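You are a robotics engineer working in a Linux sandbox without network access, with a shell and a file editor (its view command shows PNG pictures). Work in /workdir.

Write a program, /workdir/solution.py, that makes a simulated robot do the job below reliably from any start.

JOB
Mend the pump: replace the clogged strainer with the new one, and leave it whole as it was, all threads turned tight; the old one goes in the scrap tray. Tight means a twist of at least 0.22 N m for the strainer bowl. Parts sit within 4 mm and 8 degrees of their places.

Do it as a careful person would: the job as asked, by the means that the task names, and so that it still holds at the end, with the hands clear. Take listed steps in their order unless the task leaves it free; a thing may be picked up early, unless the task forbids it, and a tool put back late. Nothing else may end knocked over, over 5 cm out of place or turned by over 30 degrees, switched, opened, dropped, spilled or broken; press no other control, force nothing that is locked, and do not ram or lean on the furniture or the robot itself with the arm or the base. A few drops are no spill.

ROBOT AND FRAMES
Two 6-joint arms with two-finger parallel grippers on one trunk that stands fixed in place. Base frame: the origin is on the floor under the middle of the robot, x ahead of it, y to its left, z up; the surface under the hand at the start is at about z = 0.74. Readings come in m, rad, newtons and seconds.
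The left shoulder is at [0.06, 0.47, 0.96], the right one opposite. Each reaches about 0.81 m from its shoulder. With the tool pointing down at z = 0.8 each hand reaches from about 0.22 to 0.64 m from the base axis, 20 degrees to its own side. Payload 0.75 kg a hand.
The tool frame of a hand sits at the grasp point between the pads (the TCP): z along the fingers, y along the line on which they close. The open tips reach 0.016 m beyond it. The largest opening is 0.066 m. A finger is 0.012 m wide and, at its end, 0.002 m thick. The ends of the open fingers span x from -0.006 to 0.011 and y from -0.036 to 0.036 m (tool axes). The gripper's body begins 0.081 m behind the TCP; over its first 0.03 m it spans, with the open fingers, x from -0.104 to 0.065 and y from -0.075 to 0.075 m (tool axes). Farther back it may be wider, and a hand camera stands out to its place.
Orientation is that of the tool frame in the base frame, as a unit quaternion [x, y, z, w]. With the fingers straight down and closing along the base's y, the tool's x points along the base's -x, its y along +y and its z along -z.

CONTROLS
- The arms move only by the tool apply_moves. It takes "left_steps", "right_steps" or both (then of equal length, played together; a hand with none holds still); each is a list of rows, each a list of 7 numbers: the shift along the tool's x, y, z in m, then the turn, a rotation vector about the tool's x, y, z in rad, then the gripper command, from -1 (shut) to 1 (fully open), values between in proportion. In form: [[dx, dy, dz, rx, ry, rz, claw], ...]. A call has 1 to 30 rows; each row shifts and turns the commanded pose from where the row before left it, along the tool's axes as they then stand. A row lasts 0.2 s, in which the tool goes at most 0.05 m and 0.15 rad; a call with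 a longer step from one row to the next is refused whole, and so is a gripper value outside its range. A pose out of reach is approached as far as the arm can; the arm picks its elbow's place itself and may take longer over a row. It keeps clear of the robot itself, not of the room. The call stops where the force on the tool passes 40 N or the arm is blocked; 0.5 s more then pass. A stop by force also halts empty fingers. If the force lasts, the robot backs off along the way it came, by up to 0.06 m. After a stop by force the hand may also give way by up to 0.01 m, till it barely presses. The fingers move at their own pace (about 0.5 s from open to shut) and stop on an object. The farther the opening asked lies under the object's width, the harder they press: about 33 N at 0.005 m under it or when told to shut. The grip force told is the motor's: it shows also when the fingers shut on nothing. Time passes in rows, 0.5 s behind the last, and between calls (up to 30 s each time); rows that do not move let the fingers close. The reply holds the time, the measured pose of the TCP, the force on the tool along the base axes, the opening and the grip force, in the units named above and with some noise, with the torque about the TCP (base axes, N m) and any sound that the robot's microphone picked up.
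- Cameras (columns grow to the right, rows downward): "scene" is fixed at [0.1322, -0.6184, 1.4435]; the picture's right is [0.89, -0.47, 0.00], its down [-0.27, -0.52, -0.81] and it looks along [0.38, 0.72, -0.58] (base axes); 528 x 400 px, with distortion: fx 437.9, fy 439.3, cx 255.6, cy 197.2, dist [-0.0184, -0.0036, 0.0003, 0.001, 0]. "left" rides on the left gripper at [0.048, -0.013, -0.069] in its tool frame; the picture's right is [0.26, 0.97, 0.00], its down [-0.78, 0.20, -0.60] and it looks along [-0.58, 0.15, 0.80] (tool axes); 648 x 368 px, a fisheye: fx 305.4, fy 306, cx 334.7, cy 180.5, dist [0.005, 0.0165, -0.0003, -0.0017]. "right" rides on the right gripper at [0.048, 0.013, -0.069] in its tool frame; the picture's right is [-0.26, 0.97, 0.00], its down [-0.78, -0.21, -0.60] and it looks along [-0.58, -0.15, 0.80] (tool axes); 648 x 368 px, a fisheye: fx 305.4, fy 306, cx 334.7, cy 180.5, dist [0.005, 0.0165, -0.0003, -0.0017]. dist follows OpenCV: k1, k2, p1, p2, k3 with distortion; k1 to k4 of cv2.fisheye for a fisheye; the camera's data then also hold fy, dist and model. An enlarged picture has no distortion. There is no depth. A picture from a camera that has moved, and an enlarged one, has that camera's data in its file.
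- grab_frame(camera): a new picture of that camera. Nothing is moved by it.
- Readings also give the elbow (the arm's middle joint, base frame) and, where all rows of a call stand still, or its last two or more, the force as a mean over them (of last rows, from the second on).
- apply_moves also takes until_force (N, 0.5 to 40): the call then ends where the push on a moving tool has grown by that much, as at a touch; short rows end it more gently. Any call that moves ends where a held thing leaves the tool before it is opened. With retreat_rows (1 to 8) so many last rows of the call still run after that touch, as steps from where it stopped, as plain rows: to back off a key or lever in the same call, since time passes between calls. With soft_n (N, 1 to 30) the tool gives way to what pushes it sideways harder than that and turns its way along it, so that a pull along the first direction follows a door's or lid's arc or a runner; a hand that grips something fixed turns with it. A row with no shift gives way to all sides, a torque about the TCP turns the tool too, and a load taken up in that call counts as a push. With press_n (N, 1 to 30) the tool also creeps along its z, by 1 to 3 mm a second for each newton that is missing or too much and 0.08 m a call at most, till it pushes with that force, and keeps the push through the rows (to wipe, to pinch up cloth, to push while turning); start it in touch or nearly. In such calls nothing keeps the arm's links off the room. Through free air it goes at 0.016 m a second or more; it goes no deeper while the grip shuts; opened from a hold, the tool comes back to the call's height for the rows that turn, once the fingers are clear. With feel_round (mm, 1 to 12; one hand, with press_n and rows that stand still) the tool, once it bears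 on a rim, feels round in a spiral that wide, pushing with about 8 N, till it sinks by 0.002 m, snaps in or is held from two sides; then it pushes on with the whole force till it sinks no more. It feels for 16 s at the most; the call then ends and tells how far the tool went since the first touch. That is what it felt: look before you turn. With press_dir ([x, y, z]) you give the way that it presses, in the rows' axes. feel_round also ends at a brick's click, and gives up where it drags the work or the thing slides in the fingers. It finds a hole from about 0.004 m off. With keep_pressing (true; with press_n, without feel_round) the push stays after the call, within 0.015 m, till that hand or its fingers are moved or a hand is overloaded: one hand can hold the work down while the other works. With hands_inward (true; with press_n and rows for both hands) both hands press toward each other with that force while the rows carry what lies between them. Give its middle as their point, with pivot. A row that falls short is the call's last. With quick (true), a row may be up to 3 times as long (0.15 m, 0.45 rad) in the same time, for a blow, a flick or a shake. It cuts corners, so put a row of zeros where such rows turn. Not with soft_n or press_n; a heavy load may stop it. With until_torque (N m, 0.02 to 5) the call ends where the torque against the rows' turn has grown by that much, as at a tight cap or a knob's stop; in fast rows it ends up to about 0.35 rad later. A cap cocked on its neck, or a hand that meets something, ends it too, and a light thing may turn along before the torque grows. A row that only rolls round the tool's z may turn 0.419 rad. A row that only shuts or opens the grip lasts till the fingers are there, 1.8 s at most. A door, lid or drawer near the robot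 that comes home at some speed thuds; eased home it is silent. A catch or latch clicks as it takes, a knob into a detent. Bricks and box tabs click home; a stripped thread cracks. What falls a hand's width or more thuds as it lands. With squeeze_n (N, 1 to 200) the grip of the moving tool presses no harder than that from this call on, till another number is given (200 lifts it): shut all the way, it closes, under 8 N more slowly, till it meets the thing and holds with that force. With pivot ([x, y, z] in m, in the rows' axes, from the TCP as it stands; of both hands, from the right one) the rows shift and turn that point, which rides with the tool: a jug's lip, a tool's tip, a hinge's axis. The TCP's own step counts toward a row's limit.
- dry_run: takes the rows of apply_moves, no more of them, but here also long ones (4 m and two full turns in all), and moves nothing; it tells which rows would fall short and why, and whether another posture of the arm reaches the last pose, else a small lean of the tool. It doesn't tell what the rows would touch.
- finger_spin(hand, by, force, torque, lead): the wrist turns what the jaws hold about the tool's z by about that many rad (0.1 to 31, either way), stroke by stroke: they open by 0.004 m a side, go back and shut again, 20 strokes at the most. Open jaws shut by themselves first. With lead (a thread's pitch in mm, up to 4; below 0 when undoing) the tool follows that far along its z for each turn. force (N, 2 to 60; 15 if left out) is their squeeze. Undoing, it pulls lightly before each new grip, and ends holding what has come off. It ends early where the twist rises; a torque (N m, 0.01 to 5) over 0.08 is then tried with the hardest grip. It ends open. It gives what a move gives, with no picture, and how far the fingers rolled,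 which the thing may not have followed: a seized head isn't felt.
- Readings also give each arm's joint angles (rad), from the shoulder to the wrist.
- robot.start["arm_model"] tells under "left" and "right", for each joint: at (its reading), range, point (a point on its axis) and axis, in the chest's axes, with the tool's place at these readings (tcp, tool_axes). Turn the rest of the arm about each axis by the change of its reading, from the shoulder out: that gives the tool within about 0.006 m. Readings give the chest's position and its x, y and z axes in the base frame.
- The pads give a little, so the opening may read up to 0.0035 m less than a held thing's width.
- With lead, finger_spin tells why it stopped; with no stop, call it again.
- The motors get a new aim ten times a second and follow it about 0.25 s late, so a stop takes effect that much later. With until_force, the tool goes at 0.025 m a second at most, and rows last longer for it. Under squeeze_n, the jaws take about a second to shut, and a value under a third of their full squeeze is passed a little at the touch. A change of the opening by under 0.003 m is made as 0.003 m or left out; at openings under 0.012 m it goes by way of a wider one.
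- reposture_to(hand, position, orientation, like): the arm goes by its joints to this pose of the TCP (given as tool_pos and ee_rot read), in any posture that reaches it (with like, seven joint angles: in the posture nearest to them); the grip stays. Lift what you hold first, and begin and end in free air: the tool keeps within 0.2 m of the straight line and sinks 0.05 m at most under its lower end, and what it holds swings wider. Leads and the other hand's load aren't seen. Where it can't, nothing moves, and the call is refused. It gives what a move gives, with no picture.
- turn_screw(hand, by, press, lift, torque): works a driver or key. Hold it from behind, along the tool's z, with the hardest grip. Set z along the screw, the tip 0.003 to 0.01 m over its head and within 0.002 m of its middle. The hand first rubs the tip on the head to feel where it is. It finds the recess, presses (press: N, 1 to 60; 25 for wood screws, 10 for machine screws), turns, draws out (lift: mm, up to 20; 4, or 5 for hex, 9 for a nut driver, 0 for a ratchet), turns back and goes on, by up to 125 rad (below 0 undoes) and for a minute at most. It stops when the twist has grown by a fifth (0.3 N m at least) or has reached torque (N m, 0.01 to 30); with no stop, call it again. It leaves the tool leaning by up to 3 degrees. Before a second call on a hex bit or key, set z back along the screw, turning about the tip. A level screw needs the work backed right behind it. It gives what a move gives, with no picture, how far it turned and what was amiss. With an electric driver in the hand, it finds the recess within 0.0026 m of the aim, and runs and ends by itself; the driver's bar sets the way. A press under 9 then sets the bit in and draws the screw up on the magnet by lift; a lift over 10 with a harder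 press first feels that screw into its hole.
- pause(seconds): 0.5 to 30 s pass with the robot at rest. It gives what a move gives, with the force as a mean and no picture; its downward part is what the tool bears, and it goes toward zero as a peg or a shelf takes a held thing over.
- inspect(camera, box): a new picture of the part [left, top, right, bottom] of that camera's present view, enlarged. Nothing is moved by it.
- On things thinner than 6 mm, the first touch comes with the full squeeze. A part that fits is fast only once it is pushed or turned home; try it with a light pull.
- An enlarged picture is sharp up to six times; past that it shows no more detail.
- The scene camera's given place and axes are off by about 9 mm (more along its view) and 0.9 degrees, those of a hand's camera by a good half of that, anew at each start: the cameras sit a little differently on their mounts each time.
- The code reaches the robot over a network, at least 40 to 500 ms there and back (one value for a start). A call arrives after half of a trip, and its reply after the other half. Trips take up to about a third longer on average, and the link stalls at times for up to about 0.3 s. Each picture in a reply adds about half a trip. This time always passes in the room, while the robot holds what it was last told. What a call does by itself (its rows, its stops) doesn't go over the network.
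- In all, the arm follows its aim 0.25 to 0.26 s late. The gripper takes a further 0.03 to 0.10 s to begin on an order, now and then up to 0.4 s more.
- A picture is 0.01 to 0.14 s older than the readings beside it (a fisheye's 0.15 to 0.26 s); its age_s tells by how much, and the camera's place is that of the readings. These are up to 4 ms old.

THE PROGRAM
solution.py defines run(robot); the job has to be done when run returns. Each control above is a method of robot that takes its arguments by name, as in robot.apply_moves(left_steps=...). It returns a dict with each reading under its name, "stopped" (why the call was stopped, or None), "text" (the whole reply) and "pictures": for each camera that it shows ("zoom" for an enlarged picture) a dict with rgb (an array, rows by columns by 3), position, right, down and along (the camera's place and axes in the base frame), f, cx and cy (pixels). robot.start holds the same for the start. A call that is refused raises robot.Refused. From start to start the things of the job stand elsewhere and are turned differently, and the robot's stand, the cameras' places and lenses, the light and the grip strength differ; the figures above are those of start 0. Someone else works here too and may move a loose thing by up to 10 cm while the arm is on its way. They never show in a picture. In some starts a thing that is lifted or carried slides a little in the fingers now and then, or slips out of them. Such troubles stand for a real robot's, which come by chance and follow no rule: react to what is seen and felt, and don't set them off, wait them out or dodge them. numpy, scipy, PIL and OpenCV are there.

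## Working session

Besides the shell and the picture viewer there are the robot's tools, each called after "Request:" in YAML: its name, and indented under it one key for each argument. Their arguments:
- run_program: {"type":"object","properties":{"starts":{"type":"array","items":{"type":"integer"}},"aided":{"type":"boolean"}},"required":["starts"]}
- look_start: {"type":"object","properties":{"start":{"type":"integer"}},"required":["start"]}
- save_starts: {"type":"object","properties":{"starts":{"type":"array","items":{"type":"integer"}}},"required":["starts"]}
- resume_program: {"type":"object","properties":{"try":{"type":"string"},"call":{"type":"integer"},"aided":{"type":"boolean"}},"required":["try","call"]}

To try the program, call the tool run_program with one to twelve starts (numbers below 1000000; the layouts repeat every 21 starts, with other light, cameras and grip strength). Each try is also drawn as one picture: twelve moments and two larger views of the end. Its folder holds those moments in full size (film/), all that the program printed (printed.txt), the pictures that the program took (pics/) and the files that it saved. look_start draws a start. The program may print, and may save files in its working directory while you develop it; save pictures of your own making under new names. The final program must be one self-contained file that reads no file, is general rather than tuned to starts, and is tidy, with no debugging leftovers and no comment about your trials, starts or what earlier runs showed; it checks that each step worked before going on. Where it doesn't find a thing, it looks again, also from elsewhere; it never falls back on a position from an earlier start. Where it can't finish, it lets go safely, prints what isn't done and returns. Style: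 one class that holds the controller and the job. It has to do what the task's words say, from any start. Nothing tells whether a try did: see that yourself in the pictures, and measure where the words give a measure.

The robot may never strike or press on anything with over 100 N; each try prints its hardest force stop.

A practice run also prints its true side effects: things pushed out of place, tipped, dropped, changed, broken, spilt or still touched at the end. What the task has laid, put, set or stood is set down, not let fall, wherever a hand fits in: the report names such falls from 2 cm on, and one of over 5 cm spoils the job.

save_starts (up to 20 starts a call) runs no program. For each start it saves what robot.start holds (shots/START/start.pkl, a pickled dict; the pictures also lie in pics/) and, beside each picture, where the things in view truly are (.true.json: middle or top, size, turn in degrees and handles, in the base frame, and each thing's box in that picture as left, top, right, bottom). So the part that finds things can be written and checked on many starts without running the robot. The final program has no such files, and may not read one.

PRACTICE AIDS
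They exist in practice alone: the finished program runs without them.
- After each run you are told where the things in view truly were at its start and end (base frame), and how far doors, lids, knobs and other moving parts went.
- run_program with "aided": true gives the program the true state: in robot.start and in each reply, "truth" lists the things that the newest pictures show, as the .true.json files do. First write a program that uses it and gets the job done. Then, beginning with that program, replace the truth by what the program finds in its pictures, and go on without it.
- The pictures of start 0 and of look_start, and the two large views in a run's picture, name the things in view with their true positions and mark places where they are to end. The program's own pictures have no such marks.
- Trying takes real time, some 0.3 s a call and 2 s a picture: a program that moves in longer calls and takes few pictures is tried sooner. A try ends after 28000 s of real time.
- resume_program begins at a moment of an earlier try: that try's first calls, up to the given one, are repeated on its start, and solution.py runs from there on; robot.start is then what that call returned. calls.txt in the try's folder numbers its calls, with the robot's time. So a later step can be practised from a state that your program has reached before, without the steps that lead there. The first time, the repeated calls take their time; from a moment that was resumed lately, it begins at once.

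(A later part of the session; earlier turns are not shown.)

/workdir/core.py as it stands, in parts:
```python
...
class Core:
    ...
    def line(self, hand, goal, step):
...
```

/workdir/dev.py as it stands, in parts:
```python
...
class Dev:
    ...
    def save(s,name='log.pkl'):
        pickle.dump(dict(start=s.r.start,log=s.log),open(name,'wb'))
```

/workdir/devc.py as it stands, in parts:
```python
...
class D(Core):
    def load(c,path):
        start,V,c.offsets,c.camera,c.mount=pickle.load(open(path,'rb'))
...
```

```bash
cd /workdir; R=$(ls -d runs/* | tail -1); cat > plot.py <<'E'
import numpy as np,cv2
COL=[(220,0,0),(0,160,0),(0,0,255),(200,140,0),(200,0,200),(0,170,170)]
def plot(series,lo,hi,W=1500,H=260,grid=10):
    im=np.full((H,W,3),255,'u1')
    for y in np.arange(np.ceil(lo/grid)*grid,hi,grid):
        yy=int((hi-y)/(hi-lo)*H);cv2.line(im,(0,yy),(W,yy),(200,200,200) if y else (90,90,90));cv2.putText(im,f'{y:g}',(0,yy),0,0.4,(0,0,0))
    for v,col,th in series:
        p=np.c_[np.linspace(25,W-5,len(v)),(hi-np.array(v))/(hi-lo)*H].astype(np.int32);cv2.polylines(im,[p],False,col,th,cv2.LINE_AA)
    return im
E
python3 - <<E
import pickle
from plot import *
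from PIL import Image
r=pickle.load(open('$R/rec.pkl','rb'));c=np.array([x[1] for x in r])*1e3;q=np.array([x[2] for x in r])*1e3;e=np.array([x[3] for x in r])*1e3
Image.fromarray(np.vstack([plot([(c[:,j],(0,0,0),1),(q[:,j],COL[j],2),(e[:,j],COL[j],1)],-L,L,H=200) for j,L in enumerate([14,50,26,14,20])])).save('pics/a.png')
E
```

```text
(no output)
```

View /workdir/pics/a.png

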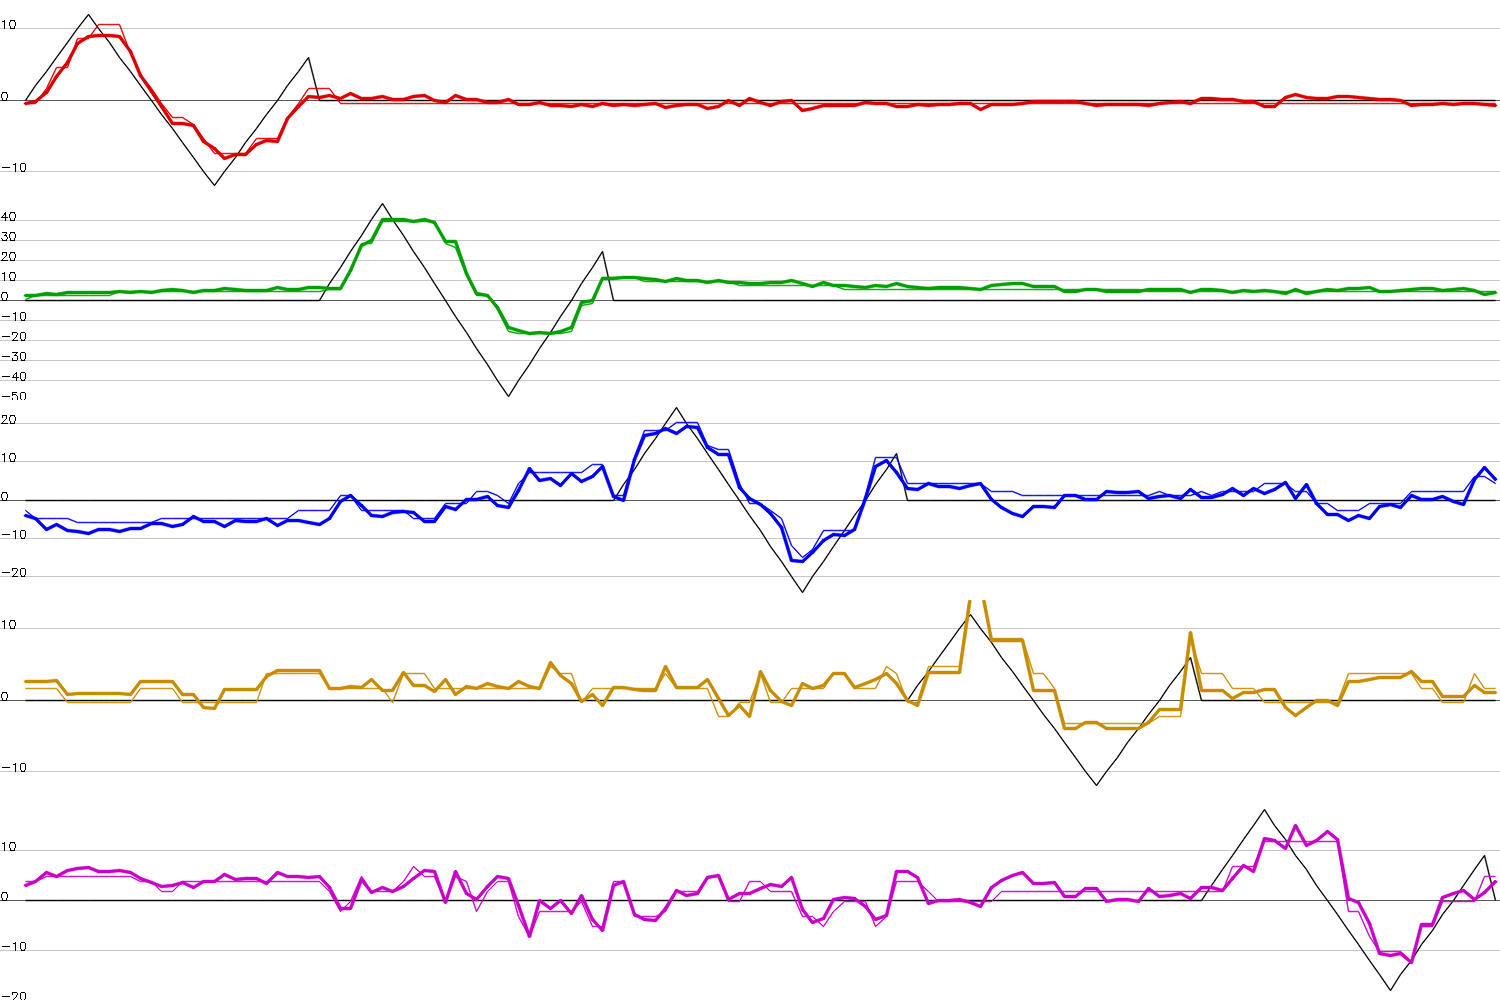

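```bash
cd /workdir; ls; wc -l *.py; cat core.py
```

```text
__pycache__
cal3.pkl
cal4.pkl
core.py
dev.py
devc.py
kin.py
mont.py
pics
plot.py
runs
sfm.py
shots
solution.py
start0
viz.py
  353 core.py
   47 dev.py
   17 devc.py
   44 kin.py
   14 mont.py
    9 plot.py
   83 sfm.py
   15 solution.py
   15 viz.py
  597 total
import cv2
import numpy as np
from scipy.optimize import least_squares
from scipy.spatial.transform import Rotation

JOINTS = [0, 1, 3, 4, 5, 6]
FRICTION = np.array([0.004, 0.018, 0.009, 0.0015, 0.006, 0.004])
UP = np.array([0.0, 0.0, 1.0])
MAX_OPENING = 0.066
SIDE = {'left': 1.0, 'right': -1.0}
WIDE = [100, 0, 548, 368]


def turn(vector):
    return Rotation.from_rotvec(vector).as_matrix()


def rotvec(matrix):
    return Rotation.from_matrix(matrix).as_rotvec()


def frame(rotation, position):
    out = np.eye(4)
    out[:3, :3], out[:3, 3] = rotation, position
    return out


def unit(v):
    return v / np.linalg.norm(v, axis=-1, keepdims=True)


def pose(position, yaw=0.0, pitch=0.0, roll=0.0):
    """Fingers down, camera looking toward `yaw`; pitch swings the fingers that way."""
    rotation = turn(UP * yaw) @ np.diag([-1.0, 1.0, -1.0]) @ turn([0, -pitch, 0]) @ turn([roll, 0, 0])
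    return frame(rotation, position)


def shifted(tool, shift):
    return frame(tool[:3, :3], tool[:3, 3] + shift)


class Core:
    def __init__(self, robot):
        self.robot = robot
        self.state = dict(robot.start)
        self.offsets = {h: np.zeros(6) for h in SIDE}
        self.mount = {h: np.linalg.inv(self.read(h)) @ self.given(robot.start['pictures'][h]) for h in SIDE}
        self.camera = dict(self.mount)
        self.claw = {h: 1.0 for h in SIDE}
        self.lead = {h: np.array([-FRICTION, FRICTION]) for h in SIDE}
        self.command = {h: self.read(h) for h in SIDE}

    # ---- kinematics
    def forward(self, hand, q):
        model = self.robot.start['arm_model'][hand]
        moved = frame(np.eye(3), self.robot.start['chest position'])
        axes, points = [], []
        for angle, j in zip(q, JOINTS):
            axis, point = unit(np.array(model['axis'][j])), np.array(model['point'][j])
            axes.append(moved[:3, :3] @ axis)
            points.append(moved[:3, :3] @ point + moved[:3, 3])
            rotation = turn(axis * (angle - model['at'][j]))
            moved = moved @ frame(rotation, point - rotation @ point)
        tool = moved @ frame(turn(rotvec(np.transpose(model['tool_axes']))), model['tcp'])
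        axes = np.array(axes)
        return tool, np.vstack([np.cross(axes, tool[:3, 3] - np.array(points)).T, axes.T])

    def inverse(self, hand, tool, q):
        q = np.array(q, float)
        for _ in range(40):
            now, jacobian = self.forward(hand, q)
            error = np.r_[tool[:3, 3] - now[:3, 3], rotvec(tool[:3, :3] @ now[:3, :3].T)]
            if np.abs(error).max() < 1e-6:
                return q
            step = np.linalg.solve(jacobian.T @ jacobian + 1e-7 * np.eye(6), jacobian.T @ error)
            q += step * min(1.0, 0.3 / np.abs(step).max())
            q[2] = max(q[2], 0.25)
        return None

    def read(self, hand):
        return frame(Rotation.from_quat(self.state[hand + '_ee_rot']).as_matrix(), self.state[hand + '_tool_pos'])

    def joints(self, hand, reading=None):
        coarse = np.array(self.state[hand + '_joint angles'])[JOINTS]
        fine = self.inverse(hand, self.read(hand) if reading is None else reading, coarse)
        return coarse if fine is None else fine

    def tool(self, hand):
        return self.forward(hand, self.joints(hand) + self.offsets[hand])[0]

    # ---- motion
    def send(self, hand, commands, **options):
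        rows, before = [], self.command[hand]
        for command in commands:
            step = np.linalg.inv(before) @ command
            rows.append([*map(float, step[:3, 3]), *map(float, rotvec(step[:3, :3])), self.claw[hand]])
            before = command
        self.state.update(self.robot.apply_moves(**{hand + '_steps': rows}, **options))
        self.command[hand] = self.read(hand) if self.state['stopped'] else before
        return self.state['stopped']

    def line(self, hand, goal, step):
        q = self.joints(hand)
        start = self.tool(hand)
        shift, spin = goal[:3, 3] - start[:3, 3], rotvec(goal[:3, :3] @ start[:3, :3].T)
        count = int(max(1, np.ceil(np.linalg.norm(shift) / step), np.ceil(np.linalg.norm(spin) / 0.11)))
        path = [q]
        for s in np.arange(1, count + 1) / count:
            q = self.inverse(hand, frame(turn(spin * s) @ start[:3, :3], start[:3, 3] + shift * s), path[-1] + self.offsets[hand])
            if q is None:
                raise RuntimeError('out of reach')
            path.append(q - self.offsets[hand])

    def follow(self, hand, path, free=True, **options):
        """Play a joint path, leading each joint by its friction; in free air, learn that friction."""
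        lead = self.lead[hand]
        middle = lead.mean(axis=0)
        steps = np.diff(path, axis=0)
        ways = np.sign(steps) * (np.abs(steps) > np.minimum(0.0007 / len(steps), 0.0003) + 0.0002 * (len(steps) == 1))
        aims = path[1:] + middle + ways * (lead[1] - middle)
        aims = [*aims, aims[-1], aims[-1], path[-1] + middle]
        commands = [self.forward(hand, q)[0] for q in aims]
        for i in range(0, len(commands), 30):
            if self.send(hand, commands[i:i + 30], **options):
                return self.state['stopped']
        if free:
            got = self.joints(hand)
            for j in np.flatnonzero(ways[-1]):
                way, short = ways[-1, j], path[-1, j] - got[j]
                if (got[j] - path[0, j]) * way < 0.3 * abs(path[-1, j] - path[0, j]):
                    short += 0.15 * way * FRICTION[j]
                lead[int(way > 0), j] += np.clip(0.8 * short, -FRICTION[j], FRICTION[j])
            lead[1] = np.maximum(lead[1], lead[0] + 0.3 * FRICTION)

    def move(self, hand, goal, step=0.03, free=True, **options):
        return self.follow(hand, self.line(hand, goal, step), free, **options)

    def settle(self, hand, goal, tolerance=0.0005, tries=6):
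        for n in range(tries):
            miss = np.linalg.inv(goal) @ self.tool(hand)
            if np.linalg.norm(miss[:3, 3] * [1, 1, 0.5]) < tolerance and np.linalg.norm(rotvec(miss[:3, :3])[:2]) < 8 * tolerance:
                return n + 1
            self.move(hand, goal)
        return False

    def roll(self, hand, start, angle, rise=0.0, step=0.13, free=False, **options):
        """Turn the tool from pose `start` about the vertical through its grasp point, rising evenly."""
        count = int(np.ceil(abs(angle) / step))
        path = [self.joints(hand)]
        for s in np.arange(1, count + 1) / count:
            goal = frame(turn(UP * angle * s) @ start[:3, :3], start[:3, 3] + UP * rise * s)
            path.append(self.inverse(hand, goal, path[-1] + self.offsets[hand]) - self.offsets[hand])
        self.follow(hand, np.array(path), free, **options)
        return goal

    def set_opening(self, hand, width, **options):
        self.claw[hand] = float(np.clip(2 * width / MAX_OPENING - 1, -1, 1))
        self.send(hand, [self.command[hand]], **options)

    # ---- pictures
    @staticmethod
    def given(picture):
        return frame(turn(rotvec(np.c_[picture['right'], picture['down'], picture['along']])), picture['position'])

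    def look(self, hand, box=WIDE):
        picture = self.robot.inspect(camera=hand, box=[int(round(b)) for b in box])['pictures']['zoom']
        view = {key: picture[key] for key in ('rgb', 'f', 'cx', 'cy')}
        view.update(hand=hand, given=self.given(picture), reading=self.read(hand))
        view['q'] = self.joints(hand, view['given'] @ np.linalg.inv(self.mount[hand]))
        return self.place_view(view)

    def place_view(self, view):
        hand = view['hand']
        view['tool'] = self.forward(hand, view['q'] + self.offsets[hand])[0]
        view['camera'] = view['tool'] @ self.camera[hand]
        return view

    @staticmethod
    def project(view, points):
        local = (np.asarray(points) - view['camera'][:3, 3]) @ view['camera'][:3, :3]
        return local[..., :2] / np.maximum(local[..., 2:], 1e-3) * view['f'] + [view['cx'], view['cy']]

    @staticmethod
    def rays(view, pixels):
        flat = (np.asarray(pixels, float) - [view['cx'], view['cy']]) / view['f']
        return unit(np.concatenate([flat, np.ones(flat.shape[:-1] + (1,))], axis=-1))

    def look_at(self, hand, point, radius):
        lens = self.robot.start['pictures'][hand]
        camera = self.tool(hand) @ self.camera[hand]
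        local = camera[:3, :3].T @ (np.asarray(point) - camera[:3, 3])
        angle = np.arctan2(np.hypot(*local[:2]), local[2])
        middle = np.array([lens['cx'], lens['cy']]) + lens['f'] * angle * unit(local[:2])
        half = max(lens['f'] * np.arctan(radius / np.linalg.norm(local)), 40)
        height, width = lens['rgb'].shape[:2]
        half = min(half, height / 2)
        middle = np.clip(middle, half, [width - half, height - half])
        return self.look(hand, np.r_[middle - half, middle + half])

    # ---- outlines
    @staticmethod
    def rim(view, centre, axis, radius, part='all', count=48):
        """Points and outward normals of a circle: all of it, or the outline arc near to or far from the camera."""
        to_camera = view['camera'][:3, 3] - centre
        side = to_camera - axis * (to_camera @ axis)
        toward = unit(side)
        limit = np.arccos(min(radius / np.linalg.norm(side), 0.8))
        low, high = {'all': (0, 2 * np.pi), 'near': (-limit, limit), 'far': (limit, 2 * np.pi - limit)}[part]
        angles = low + (high - low) * (np.arange(count) + 0.5) / count
        outward = np.outer(np.cos(angles), toward) + np.outer(np.sin(angles), np.cross(axis, toward))
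        return centre + radius * outward, np.cross(axis, outward)

    @staticmethod
    def flanks(view, foot, head, radius, count=12):
        axis = unit(head - foot)
        to_camera = view['camera'][:3, 3] - foot
        side = to_camera - axis * (to_camera @ axis)
        cosine = min(radius / np.linalg.norm(side), 0.95)
        along = foot + np.outer((np.arange(count) + 0.5) / count, head - foot)
        across = np.cross(axis, unit(side)) * np.sqrt(1 - cosine ** 2)
        points = np.vstack([along + radius * (cosine * unit(side) + sign * across) for sign in (1, -1)])
        return points, np.repeat([axis, -axis], count, axis=0)

    def trace(self, view, outline):
        points, tangents = (np.vstack(column) for column in zip(*outline))
        pixels = self.project(view, points)
        along = unit(self.project(view, points + 1e-4 * tangents) - pixels)
        return points, pixels, np.c_[-along[:, 1], along[:, 0]]

    @staticmethod
    def edge_strength(view, pixels, normals, blur):
        key = ('slopes', round(blur, 1))
        if key not in view:
            image = cv2.GaussianBlur(np.sqrt(view['rgb'].astype(np.float32) + 10) * 16, (0, 0), key[1])
            view[key] = [cv2.Sobel(image, -1, dx, 1 - dx, scale=key[1] / 8) for dx in (1, 0)]
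        grid = pixels.reshape(-1, pixels.shape[-2], 2).astype(np.float32)
        gx, gy = (cv2.remap(g, grid, None, cv2.INTER_LINEAR).reshape(pixels.shape[:-1] + (3,)) for g in view[key])
        across = np.linalg.norm(gx * normals[..., :1] + gy * normals[..., 1:], axis=-1)
        along = np.linalg.norm(gy * normals[..., :1] - gx * normals[..., 1:], axis=-1)
        return np.maximum(across - 1.5 * along, 0)

    def search(self, views, model, guess, reach, step=0.001):
        """Slide a model over a grid of shifts; return the best place and its score."""
        axes = [np.arange(-round(r / step), round(r / step) + 1) * step for r in reach]
        shifts = np.stack(np.meshgrid(*axes), -1).reshape(-1, 3)
        score = 0
        for view in views:
            points, _, normals = self.trace(view, model(view, guess))
            blur = max(1.0, 0.5 * step * view['f'] / np.linalg.norm(guess[:3] - view['camera'][:3, 3]))
            strength = self.edge_strength(view, self.project(view, points + shifts[:, None]), normals, blur)
            score = score + (strength / (strength + 6)).mean(axis=1) / len(views)
        best = np.array(guess, float)
        best[:3] += shifts[score.argmax()]
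        return best, score.max()

    def refine(self, views, model, guess, spread, ranges=(0.0015, 0.001, 0.0006, 0.0004)):
        """Pull a model onto the nearest edges; return it and the share of its outline that found one."""
        guess = np.array(guess, float)
        x = guess.copy()
        for reach in ranges:
            marks = []
            for view in views:
                points, pixels, normals = self.trace(view, model(view, x))
                scale = view['f'] / np.linalg.norm(points - view['camera'][:3, 3], axis=1)
                offsets = np.linspace(-1, 1, 41)[:, None] * reach * scale
                strength = self.edge_strength(view, pixels + offsets[..., None] * normals, normals, 1.2)
                best = (strength * np.exp(-np.linspace(-1, 1, 41) ** 2)[:, None]).argmax(axis=0)
                index = np.arange(len(best))
                peak = strength[best, index]
                weight = peak / (peak + 4) * (peak > 1.5) * (peak >= strength[np.minimum(best + 4, 40), index]) * (peak >= strength[np.maximum(best - 4, 0), index])
                marks.append((pixels + offsets[best, index][:, None] * normals, normals, scale, weight))

            def misses(y):
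                return np.concatenate([((self.trace(v, model(v, y))[1] - at) * n).sum(1) / s for v, (at, n, s, _) in zip(views, marks)])

            weights = np.concatenate([m[3] for m in marks])
            for _ in range(3):
                trust = weights / (1 + (misses(x) / (0.35 * reach)) ** 2) / 0.0004
                x = least_squares(lambda y: np.r_[misses(y) * trust, (y - guess) / spread], x, x_scale=spread, max_nfev=3).x
        return x, np.mean((weights > 0) & (np.abs(misses(x)) < 0.0003))

    def cap_model(self, view, x):
        top = x[:3]
        return [self.rim(view, top - 0.001 * UP, UP, 0.025, 'far'), self.rim(view, top - 0.022 * UP, UP, 0.0255, 'near', 24)]

    # ---- calibration
    def survey(self, hand):
        side = SIDE[hand]
        views = []
        for x, y, z, yaw, pitch, roll in [
                (0.30, 0.12, 1.08, -0.3, 0.0, 0.0), (0.27, 0.06, 1.03, 0.2, -0.35, 0.0),
                (0.38, 0.12, 1.02, 0.5, 0.0, 0.0), (0.44, 0.20, 1.03, -0.2, 0.35, 0.0),
                (0.40, 0.16, 1.01, -0.9, 0.0, 0.0), (0.30, 0.10, 1.00, -0.5, -0.1, 0.3),
                (0.28, 0.22, 1.00, -0.4, 0.45, 0.0), (0.27, 0.24, 1.10, -0.5, -0.3, 0.0),
                (0.40, 0.32, 1.08, -1.0, 0.0, 0.0), (0.33, 0.30, 1.04, -0.3, 0.0, -0.3),
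                (0.32, 0.20, 1.00, 0.2, 0.0, 0.0), (0.32, 0.20, 1.06, -0.5, -0.2, 0.0)]:
            self.move(hand, pose([x, y * side, z], yaw * side, pitch, roll * side))
            self.state.update(self.robot.pause(seconds=0.5))
            views.append(self.look(hand))
        return views

    def matches(self, views):
        sift, matcher = cv2.SIFT_create(1200, contrastThreshold=0.015, enable_precise_upscale=True), cv2.BFMatcher()
        features = []
        for view in views:
            points, codes = sift.detectAndCompute(cv2.cvtColor(view['rgb'], cv2.COLOR_RGB2GRAY), None)
            features.append((self.rays(view, [p.pt for p in points]), np.sqrt(codes / codes.sum(1, keepdims=True))))
        pairs = []
        for i, (rays_i, codes_i) in enumerate(features):
            for j, (rays_j, codes_j) in enumerate(features[:i]):
                found = [(a.queryIdx, a.trainIdx) for a, b in matcher.knnMatch(codes_i, codes_j, k=2) if a.distance < 0.75 * b.distance]
                if len(found) < 15:
                    continue
                a, b = rays_i[np.array(found)[:, 0]], rays_j[np.array(found)[:, 1]]
                moved = np.linalg.norm(a - b, axis=1) > 0.01
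                pairs += [(i, j, *u, *v) for u, v in zip(a[moved], b[moved])]
        return np.array(pairs)

    def calibrate(self, hand, views):
        mounts = np.array([np.linalg.inv(v['reading']) @ v['given'] for v in views])
        mount = self.mount[hand] = frame(Rotation.from_matrix(mounts[:, :3, :3]).mean().as_matrix(), np.median(mounts[:, :3, 3], axis=0))
        for view in views:
            view['q'] = self.inverse(hand, view['given'] @ np.linalg.inv(mount), view['q'])
        pairs = self.matches(views)
        i, j = pairs[:, 0].astype(int), pairs[:, 1].astype(int)
        spread = np.array([0.03, 0.003, 0.01, 0.06, 0.04, 0.06] + [0.008] * 3 + [0.004] * 3)

        def misses(x):
            camera = mount @ frame(turn(x[6:9]), x[9:])
            cameras = np.array([self.forward(hand, v['q'] + x[:6])[0] @ camera for v in views])
            a = np.einsum('nij,nj->ni', cameras[i, :3, :3], pairs[:, 2:5])
            b = np.einsum('nij,nj->ni', cameras[j, :3, :3], pairs[:, 5:8])
            base = cameras[i, :3, 3] - cameras[j, :3, 3]
            across_a, across_b = np.cross(base, a), np.cross(base, b)
            return (across_a * b).sum(1) / np.sqrt((across_a ** 2 + across_b ** 2).sum(1))

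        def drift(x):
            q = views[-1]['q']
            return self.forward(hand, q)[1][:3] @ x[:6] / 0.005

        x = np.zeros(12)
        for scale in (0.02, 0.008, 0.003, 0.0015, 0.001):
            for _ in range(3):
                weight = 1 / (1 + (misses(x * spread) / scale) ** 2) / (6 * scale)
                x = least_squares(lambda y: np.r_[misses(y * spread) * weight, drift(y * spread), y], x, max_nfev=3).x
        x *= spread
        self.offsets[hand], self.camera[hand] = x[:6], mount @ frame(turn(x[6:9]), x[9:])
        for view in views:
            self.place_view(view)
        e = np.abs(misses(x))
        print(hand, 'offsets', np.degrees(x[:6]).round(2), 'cam', np.degrees(x[6:9]).round(2), (self.camera[hand][:3, 3] * 1e3).round(1), 'nominal', (mount[:3, 3] * 1e3).round(2), mounts[:, :3, 3].std(0).round(5),
              'pairs', len(e), 'inl', (e < 0.002).sum(), 'med', np.median(e[e < 0.004]).round(5))
```

```bash
cd /workdir; cat devc.py viz.py mont.py; cat solution.py; ls runs; cat runs/009_start4/calls.txt | tail -20
```

```text
import pickle
from core import *
np.set_printoptions(precision=2,suppress=True,linewidth=200)
class D(Core):
    def load(c,path):
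        start,V,c.offsets,c.camera,c.mount=pickle.load(open(path,'rb'))
    def err(c,h,g,tag):
        t=c.tool(h);s=c.state
        print(tag,s['time_s'],(t[:3,3]-g[:3,3])*1e3,np.degrees(rotvec(t[:3,:3]@g[:3,:3].T)),'dq',(c.joints(h)+c.offsets[h]-c.inverse(h,g,c.joints(h)))*1e3,'F',s[h+'_contact_force'],'T',s[h+'_wrist_torque'],'op',s[h+'_opening'],s[h+'_grasp_force'],s['stopped'])
    def truth(c,*names):
        for t in c.state.get('truth',[]):
            if 'centre' in t and (t['name'] in names or (not names and 'pump' not in t['name'] and 'tray' not in t['name'])): print('     ',t['name'],t['centre'],'yaw',t['yaw'],'tilt',t['tilt'],t['size'],t['foot_top_z'])
    def scene(c,p,r):
        s=c.robot.start['pictures']['scene'];l=np.c_[s['right'],s['down'],s['along']].T@(np.array(p)-s['position'])
        u=l[:2]/l[2]*s['f']+[s['cx'],s['cy']];k=r/l[2]*s['f']
        rep=c.robot.inspect(camera='scene',box=[int(x) for x in(max(0,u[0]-k),max(0,u[1]-k),u[0]+k,u[1]+k)])
        if 'truth' in rep: c.state['truth']=rep['truth']
import numpy as np,cv2
from PIL import Image
from core import *
def draw(c,v,outline,col=(0,255,0),im=None):
    im=v['rgb'].copy() if im is None else im
    for p in c.trace(v,outline)[1]:
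        if np.abs(p).max()<5000: cv2.circle(im,tuple(np.round(p*16).astype(int)),20,col,-1,cv2.LINE_AA,4)
    return im
def sheet(ims,cols=4,size=450,out='/workdir/pics/a.png'):
    cols=min(cols,len(ims))
    W=Image.new('RGB',(size*cols,size*((len(ims)+cols-1)//cols)))
    for k,i in enumerate(ims): W.paste(Image.fromarray(np.ascontiguousarray(i)).resize((size,int(size*i.shape[0]/i.shape[1])),Image.LANCZOS),(size*(k%cols),size*(k//cols)))
    W.save(out)
class Fake:
    def __init__(s,start): s.start=start
import sys,glob
from PIL import Image, ImageDraw
def mont(files,out='/workdir/pics/a.png',cols=3,scale=1.0):
    ims=[Image.open(f).convert('RGB') for f in files]
    if scale!=1: ims=[i.resize((int(i.width*scale),int(i.height*scale)),Image.LANCZOS) for i in ims]
    w=max(i.width for i in ims);h=max(i.height for i in ims)
    cols=min(cols,len(ims))
    W=Image.new('RGB',(w*cols,h*((len(ims)+cols-1)//cols)))
    for k,i in enumerate(ims):
        ImageDraw.Draw(i).text((3,3),files[k].split('/')[-1],fill=(0,255,0))
        W.paste(i,(w*(k%cols),h*(k//cols)))
    W.save(out)
if __name__=='__main__':
    cols=int(sys.argv[1]); scale=float(sys.argv[2]); mont(sys.argv[3:],cols=cols,scale=scale)
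import sys,pickle
sys.path.insert(0,'/workdir')
from devc import *
def run(robot):
    c=D(robot); c.load('/workdir/cal4.pkl'); h='left'
    c.move('right',pose([0.2,-0.5,1.1]))
    g=pose([0.419,0.1007,0.965],-0.8);c.move(h,g)
    q0=c.joints(h);rec=[]
    def go(q,n=3):
        c.send(h,[c.forward(h,q)[0]]*n);rec.append((c.state['time_s'],q-q0,c.joints(h)-q0,np.array(c.state[h+'_joint angles'])[JOINTS]-q0))
    go(q0,20)
    for j,s in enumerate([0.002,0.008,0.004,0.002,0.003]):
        for k in np.r_[np.arange(1,7),np.arange(5,-7,-1),np.arange(-5,4),0]:
            go(q0+np.eye(6)[j]*s*k)
    pickle.dump(rec,open('rec.pkl','wb'))
002_start1
003_start3
004_start3
005_start3
005_start4
006_start4
007_start3
007_start4
008_start4
009_start4
010_start4
32 80.8 s apply_moves
33 84.0 s apply_moves
34 84.3 s inspect
35 85.8 s apply_moves
36 92.8 s apply_moves
37 96.0 s apply_moves
38 97.9 s apply_moves
39 99.6 s apply_moves
40 101.3 s apply_moves
41 103.0 s apply_moves
42 104.7 s apply_moves
43 106.4 s apply_moves
44 108.2 s apply_moves
45 111.4 s apply_moves
46 114.5 s apply_moves
47 117.6 s apply_moves
48 120.7 s apply_moves
49 123.8 s apply_moves
50 124.2 s inspect
51 125.6 s apply_moves
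```

View /workdir/start0/pics/000_scene.png

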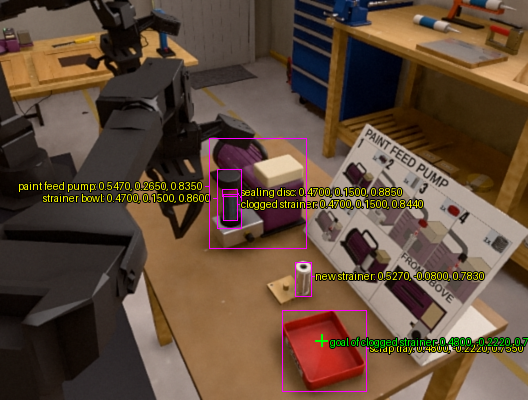

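```bash
cd /workdir; ls runs/009_start4 runs/009_start4/pics runs/009_start4/film; cat runs/009_start4/printed.txt | head -60; cat shots/4/pics/000_scene.true.json 2>/dev/null | head -80 || ls shots/4 shots/4/pics
```

```text
runs/009_start4:
calls.txt
film
film.png
pics
printed.txt
solution.py

runs/009_start4/film:
00_0s.png
01_13s.png
02_23s.png
03_29s.png
04_42s.png
05_55s.png
06_68s.png
07_81s.png
08_98s.png
09_105s.png
10_118s.png
11_126s.png

runs/009_start4/pics:
000_left.json
000_left.png
000_right.json
000_right.png
000_scene.json
000_scene.png
023_zoom.json
023_zoom.png
033_zoom.json
033_zoom.png
047_zoom.json
047_zoom.png
069_zoom.json
069_zoom.png
move 7.1 [ 0.36  0.61 -3.66] [0.3  0.55 0.  ] dq [-2.56  9.14 -3.49  3.19  4.77 -2.63] F [0.9, -1.8, 0.7] T [0.21, 0.16, -0.03] op 0.066 0.1 None
roll 12.8 [-0.53 -0.5  -1.84] [0.4  0.43 0.05] dq [ 1.2   9.37 -9.96  0.55 10.83  2.05] F [-1.8, 1.1, -0.2] T [0.04, 0.09, -0.01] op 0.066 0.1 None
settle False 23.1 [-0.43  0.    1.17] [-0.1  -0.11  0.04] dq [ 0.64 -3.77  2.58 -0.13 -1.35  1.38] F [10.0, -10.2, 3.7] T [0.19, 0.21, -0.04] op 0.066 0.1 None
down 25.8 [ 0.08 -0.55  2.35] [-0.34 -0.07 -0.07] dq [-0.66 -4.03 -0.92  3.4  -0.17 -2.5 ] F [0.3, -1.2, -1.5] T [-0.2, -0.29, 0.03] op 0.066 0.1 None
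settle False 36.2 [-0.01  0.24 -1.33] [-0.   -0.09 -0.31] dq [ 0.12 -0.51  5.41 -1.14 -6.02 -5.02] F [6.1, -5.8, 0.6] T [0.08, 0.09, -0.02] op 0.066 0.1 None
[[ -2.73 -29.39   0.57   0.29  -0.71  -1.03]
 [  2.04   8.7    4.71   0.74   1.09   3.12]]
      spring [0.42, 0.1, 0.903] yaw -90.0 tilt 0 [0.024, 0.024, 0.024] [0.891, 0.915]
      strainer bowl [0.42, 0.1, 0.86] yaw -90.0 tilt 0 [0.052, 0.052, 0.129] [0.795, 0.924]
grip 39.0 [-0.31 -0.86 -1.04] [-0.12 -0.08 -0.31] dq [ 1.46  0.45  2.74  0.38 -5.66 -3.96] F [-0.2, -0.4, -0.1] T [0.06, 0.01, -0.01] op 0.0501 32.6 None
turn 42.1 [-0.23 -1.16 -1.03] [-0.28 -0.01 -0.18] dq [ 0.59  0.58  2.48  3.4  -6.72 -3.23] F [2.7, -3.7, -0.3] T [0.19, 0.09, -0.08] op 0.0501 32.4 None
      strainer bowl [0.42, 0.1, 0.86] yaw -33.0 tilt 0 [0.052, 0.052, 0.129] [0.796, 0.925]
turn 45.3 [ 0.27 -0.96 -1.3 ] [-0.32 -0.12 -0.29] dq [-0.05  0.21  4.07  2.55 -9.73 -5.6 ] F [8.2, -8.7, -0.7] T [0.19, -0.11, -0.1] op 0.0501 33.2 None
      strainer bowl [0.42, 0.1, 0.861] yaw 25.0 tilt 0 [0.052, 0.052, 0.129] [0.796, 0.925]
turn 48.4 [ 0.58 -0.46 -1.27] [-0.17 -0.11 -0.25] dq [-0.48  1.19  2.25  0.8  -6.88 -5.06] F [3.0, -4.5, 0.9] T [0.23, -0.13, -0.05] op 0.0501 33.4 None
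      strainer bowl [0.42, 0.1, 0.861] yaw 82.0 tilt 0 [0.052, 0.052, 0.129] [0.797, 0.926]
turn 51.5 [ 0.19 -0.26 -1.36] [-0.16 -0.03 -0.54] dq [ -0.53   0.44   3.85   1.62  -6.64 -10.22] F [2.9, -1.7, 0.5] T [-0.26, -0.4, -0.07] op 0.0501 33.6 None
      strainer bowl [0.42, 0.1, 0.862] yaw 139.0 tilt 0 [0.052, 0.052, 0.129] [0.797, 0.926]
turn 54.5 [-0.11 -0.15 -1.44] [-0.17  0.06 -0.66] dq [ -0.74   0.14   4.65   2.91  -6.17 -12.81] F [-0.8, 1.0, -5.0] T [0.04, -0.65, -0.04] op 0.0501 33.1 None
      strainer bowl [0.42, 0.1, 0.862] yaw -164.0 tilt 0 [0.052, 0.052, 0.129] [0.798, 0.927]
      spring [0.42, 0.1, 0.903] yaw -90.0 tilt 0 [0.024, 0.024, 0.024] [0.891, 0.915]
      strainer bowl [0.42, 0.1, 0.862] yaw -164.0 tilt 0 [0.052, 0.052, 0.129] [0.798, 0.927]
open 56.3 [-1.1   0.26 -0.95] [ 0.13  0.4  -0.16] dq [-0.17  2.03 -0.33  3.53  4.75 -3.69] F [-0.6, 1.0, -1.3] T [-0.09, -0.03, 0.0] op 0.066 0.1 None
      spring [0.42, 0.1, 0.903] yaw -90.0 tilt 0 [0.024, 0.024, 0.024] [0.891, 0.915]
      strainer bowl [0.42, 0.1, 0.862] yaw -164.0 tilt 0 [0.052, 0.052, 0.129] [0.798, 0.926]
back 66.7 [-0.1   0.05  0.58] [ 0.01  0.02 -0.06] dq [ 0.02 -0.59 -0.92  0.14  1.84 -1.04] F [3.4, -4.5, 0.3] T [0.02, 0.06, 0.06] op 0.066 0.0 None
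settle 1 66.7 [-0.1   0.05  0.58] [ 0.01  0.02 -0.06] dq [ 0.02 -0.59 -0.92  0.14  1.84 -1.04] F [3.4, -4.5, 0.3] T [0.02, 0.06, 0.06] op 0.066 0.0 None
grip 68.4 [-0.51 -0.45  0.56] [-0.22  0.04 -0.18] dq [ 0.09 -2.35  2.21  3.2  -2.15 -3.61] F [11.2, -12.2, 5.7] T [0.53, 0.2, 0.05] op 0.051 32.7 None
turn 71.5 [-0.41 -1.15  0.58] [-0.28 -0.01 -0.57] dq [ 0.87 -1.13  0.    3.32 -2.45 -9.75] F [-1.4, 2.3, -0.3] T [-0.15, 0.03, -0.04] op 0.051 32.9 None
      strainer bowl [0.42, 0.1, 0.863] yaw -108.0 tilt 0 [0.052, 0.052, 0.129] [0.798, 0.927]
turn 74.6 [ 0.18 -1.46  0.81] [-0.32 -0.12 -0.52] dq [ 0.78 -0.24 -2.32  2.47 -2.86 -8.79] F [-4.2, 3.4, -6.9] T [-0.4, -0.37, -0.05] op 0.051 32.9 None
      strainer bowl [0.42, 0.1, 0.863] yaw -50.0 tilt 0 [0.052, 0.052, 0.129] [0.799, 0.927]
turn 77.7 [ 0.89 -0.76  0.74] [-0.17 -0.11 -0.46] dq [-0.49  1.39 -4.92  0.72  0.14 -8.65] F [13.0, -14.4, 3.5] T [0.59, 0.14, -0.11] op 0.051 33.0 None
      strainer bowl [0.42, 0.1, 0.864] yaw 7.0 tilt 0 [0.052, 0.052, 0.129] [0.799, 0.928]
turn 80.8 [ 0.79 -0.15  0.85] [-0.2   0.07 -0.26] dq [-2.2   0.76 -4.18  3.4   1.87 -7.36] F [5.4, -4.4, 0.6] T [0.08, -0.09, -0.09] op 0.051 32.8 None
      strainer bowl [0.42, 0.1, 0.864] yaw 64.0 tilt 0 [0.052, 0.052, 0.129] [0.8, 0.928]
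turn 84.0 [0.1  0.16 0.67] [-0.02  0.23 -0.31] dq [-1.56  1.35 -4.62  3.13  5.81 -7.54] F [-0.6, -0.1, -4.2] T [-0.05, -0.57, -0.06] op 0.051 32.7 None
      strainer bowl [0.42, 0.1, 0.864] yaw 121.0 tilt 0 [0.052, 0.052, 0.129] [0.8, 0.929]
      spring [0.42, 0.1, 0.903] yaw -90.0 tilt 0 [0.024, 0.024, 0.024] [0.891, 0.915]
      strainer bowl [0.42, 0.1, 0.864] yaw 121.0 tilt 0 [0.052, 0.052, 0.129] [0.8, 0.929]
open 85.8 [0.   0.16 0.77] [-0.02  0.22  0.01] dq [-1.42  0.93 -4.23  3.13  5.75 -1.76] F [4.1, -3.8, -1.4] T [-0.05, -0.03, -0.02] op 0.066 0.2 None
      spring [0.42, 0.1, 0.903] yaw -90.0 tilt 0 [0.024, 0.024, 0.024] [0.891, 0.915]
      strainer bowl [0.42, 0.1, 0.864] yaw 121.0 tilt 0 [0.052, 0.052, 0.129] [0.8, 0.929]
back 96.0 [-0.1   0.07  2.67] [-0.08  0.26 -0.15] dq [-1.59 -0.73 -7.75  4.28 10.55 -5.  ] F [4.8, -4.2, 0.4] T [0.04, 0.07, -0.03] op 0.066 0.0 None
settle False 106.4 [ 0.29 -1.26 -0.01] [-0.24 -0.19 -0.17] dq [ 1.12  0.18 -0.27  0.47 -5.24 -1.93] F [2.0, -2.3, -0.5] T [-0.11, -0.02, 0.02] op 0.066 0.0 None
grip 108.2 [ 0.19 -0.95  0.08] [-0.23 -0.08 -0.17] dq [ 0.33  0.17 -0.56  1.82 -3.41 -2.94] F [5.2, -5.8, 0.7] T [0.27, 0.26, -0.02] op 0.0501 33.0 None
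turn 111.4 [ 0.3  -0.65  0.11] [-0.12 -0.06 -0.77] dq [  0.2    0.75  -1.68   0.71  -1.4  -13.37] F [4.1, -4.6, 0.8] T [0.19, 0.12, -0.05] op 0.0501 32.7 None
      strainer bowl [0.42, 0.1, 0.865] yaw 178.0 tilt 0 [0.052, 0.052, 0.129] [0.801, 0.929]
turn 114.5 [ 0.1  -0.35  0.33] [-0.16 -0.09 -0.67] dq [  0.05  -1.41   1.35   0.74  -3.03 -11.85] F [-1.5, 0.1, -5.1] T [0.07, -0.17, -0.03] op 0.0501 32.2 None
      strainer bowl [0.42, 0.1, 0.865] yaw -125.0 tilt 0 [0.052, 0.052, 0.129] [0.801, 0.93]
turn 117.6 [-0.1  -0.35  0.25] [-0.04 -0.01 -0.68] dq [  0.49   0.1   -1.02   0.3    0.36 -11.42] F [-2.5, 1.9, -1.2] T [-0.07, -0.31, -0.08] op 0.0501 32.7 None
      strainer bowl [0.42, 0.1, 0.866] yaw -67.0 tilt 0 [0.052, 0.052, 0.129] [0.801, 0.93]
turn 120.7 [-0.1  -0.54  0.06] [-0.2   0.07 -0.62] dq [ -0.41   0.01  -0.21   3.39  -1.31 -11.79] F [1.7, -1.9, -0.8] T [-0.19, -0.33, -0.11] op 0.0501 33.1 None
      strainer bowl [0.42, 0.1, 0.866] yaw -10.0 tilt 0 [0.052, 0.052, 0.129] [0.802, 0.931]
turn 123.8 [-0.1  -0.64  0.08] [-0.09  0.14 -0.63] dq [ -0.12   1.96  -3.69   2.95   2.32 -11.6 ] F [0.8, -2.4, -5.6] T [0.0, -0.29, -0.04] op 0.0501 32.7 None
      strainer bowl [0.42, 0.1, 0.867] yaw 48.0 tilt 0 [0.052, 0.052, 0.129] [0.802, 0.931]
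      spring [0.42, 0.1, 0.903] yaw -90.0 tilt 0 [0.024, 0.024, 0.024] [0.891, 0.915]
      strainer bowl [0.42, 0.1, 0.867] yaw 48.0 tilt 0 [0.052, 0.052, 0.129] [0.802, 0.931]
open 125.6 [-0.19 -0.44  0.09] [-0.01  0.06 -0.47] dq [ 0.51  1.21 -2.42  0.93  1.89 -7.8 ] F [5.0, -5.3, -0.4] T [-0.16, -0.14, -0.04] op 0.066 0.1 None
      spring [0.42, 0.1, 0.903] yaw -90.0 tilt 0 [0.024, 0.024, 0.024] [0.891, 0.915]
{"time_s": 0.0, "things": [{"name": "new strainer", "centre": [0.289, -0.045, 0.775], "size": [0.03, 0.03, 0.07], "yaw": 31.0, "tilt": 0, "foot_top_z": [0.74, 0.81], "box": [218, 260, 234, 297]}, {"name": "sealing disc", "centre": [0.42, 0.1, 0.885], "size": [0.035, 0.035, 0.012], "yaw": -90.0, "tilt": 0, "foot_top_z": [0.879, 0.891], "box": [265, 196, 280, 204]}, {"name": "strainer bowl", "centre": [0.42, 0.1, 0.86], "size": [0.052, 0.052, 0.129], "yaw": -90.0, "tilt": 0, "foot_top_z": [0.795, 0.924], "box": [262, 179, 284, 238]}, {"name": "clogged strainer", "centre": [0.42, 0.1, 0.844], "size": [0.03, 0.03, 0.07], "yaw": -90.0, "tilt": 0, "foot_top_z": [0.809, 0.879], "box": [266, 202, 279, 230]}, {"name": "scrap", "top": [0.5, -0.256, 0.744], "size": [0.124, 0.104], "yaw": -89.0}, {"name": "paint feed pump", "centre": [0.497, 0.215, 0.835], "size": [0.35, 0.226, 0.191], "yaw": -90.0, "tilt": 0, "foot_top_z": [0.74, 0.931], "box": [255, 155, 352, 259]}, {"name": "scrap tray", "centre": [0.5, -0.256, 0.755], "size": [0.13, 0.11, 0.03], "yaw": -89.0, "tilt": 0, "foot_top_z": [0.74, 0.77], "box": [322, 307, 410, 375]}]}
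```

```bash
cd /workdir; python3 mont.py 4 0.7 runs/009_start4/pics/0{23,33,47,69}_zoom.png; cat runs/009_start4/solution.py
```

```text
import sys,pickle
sys.path.insert(0,'/workdir')
from devc import *
def run(robot):
    c=D(robot); c.load('/workdir/cal4.pkl'); h='left'
    c.move('right',pose([0.2,-0.5,1.1]))
    b=np.array([0.419,0.1007,0.925])
    g=pose(b+[0,0,0.04],-0.8);c.move(h,g);c.err(h,g,'move')
    g=c.roll(h,g,-2.5);c.err(h,g,'roll');ok=c.settle(h,g);c.err(h,g,f'settle {ok}')
    g=shifted(g,[0,0,-0.052]);c.move(h,g,0.01);c.err(h,g,'down');ok=c.settle(h,g);c.err(h,g,f'settle {ok}');print(c.lead[h]*1e3)
    c.scene(b-[0,0,0.05],0.1);c.truth('strainer bowl','spring')
    for k in range(3):
        c.set_opening(h,0);c.err(h,g,'grip')
        for i in range(5):
            g=c.roll(h,g,1.0,0.003/6.28);c.err(h,g,'turn');c.truth('strainer bowl')
        c.scene(b-[0,0,0.05],0.1);c.truth('strainer bowl','spring')
        c.set_opening(h,0.066);c.err(h,g,'open');c.truth('strainer bowl','spring')
        if k<2:
            g=c.roll(h,g,-5);c.err(h,g,'back');ok=c.settle(h,g);c.err(h,g,f'settle {ok}')
```

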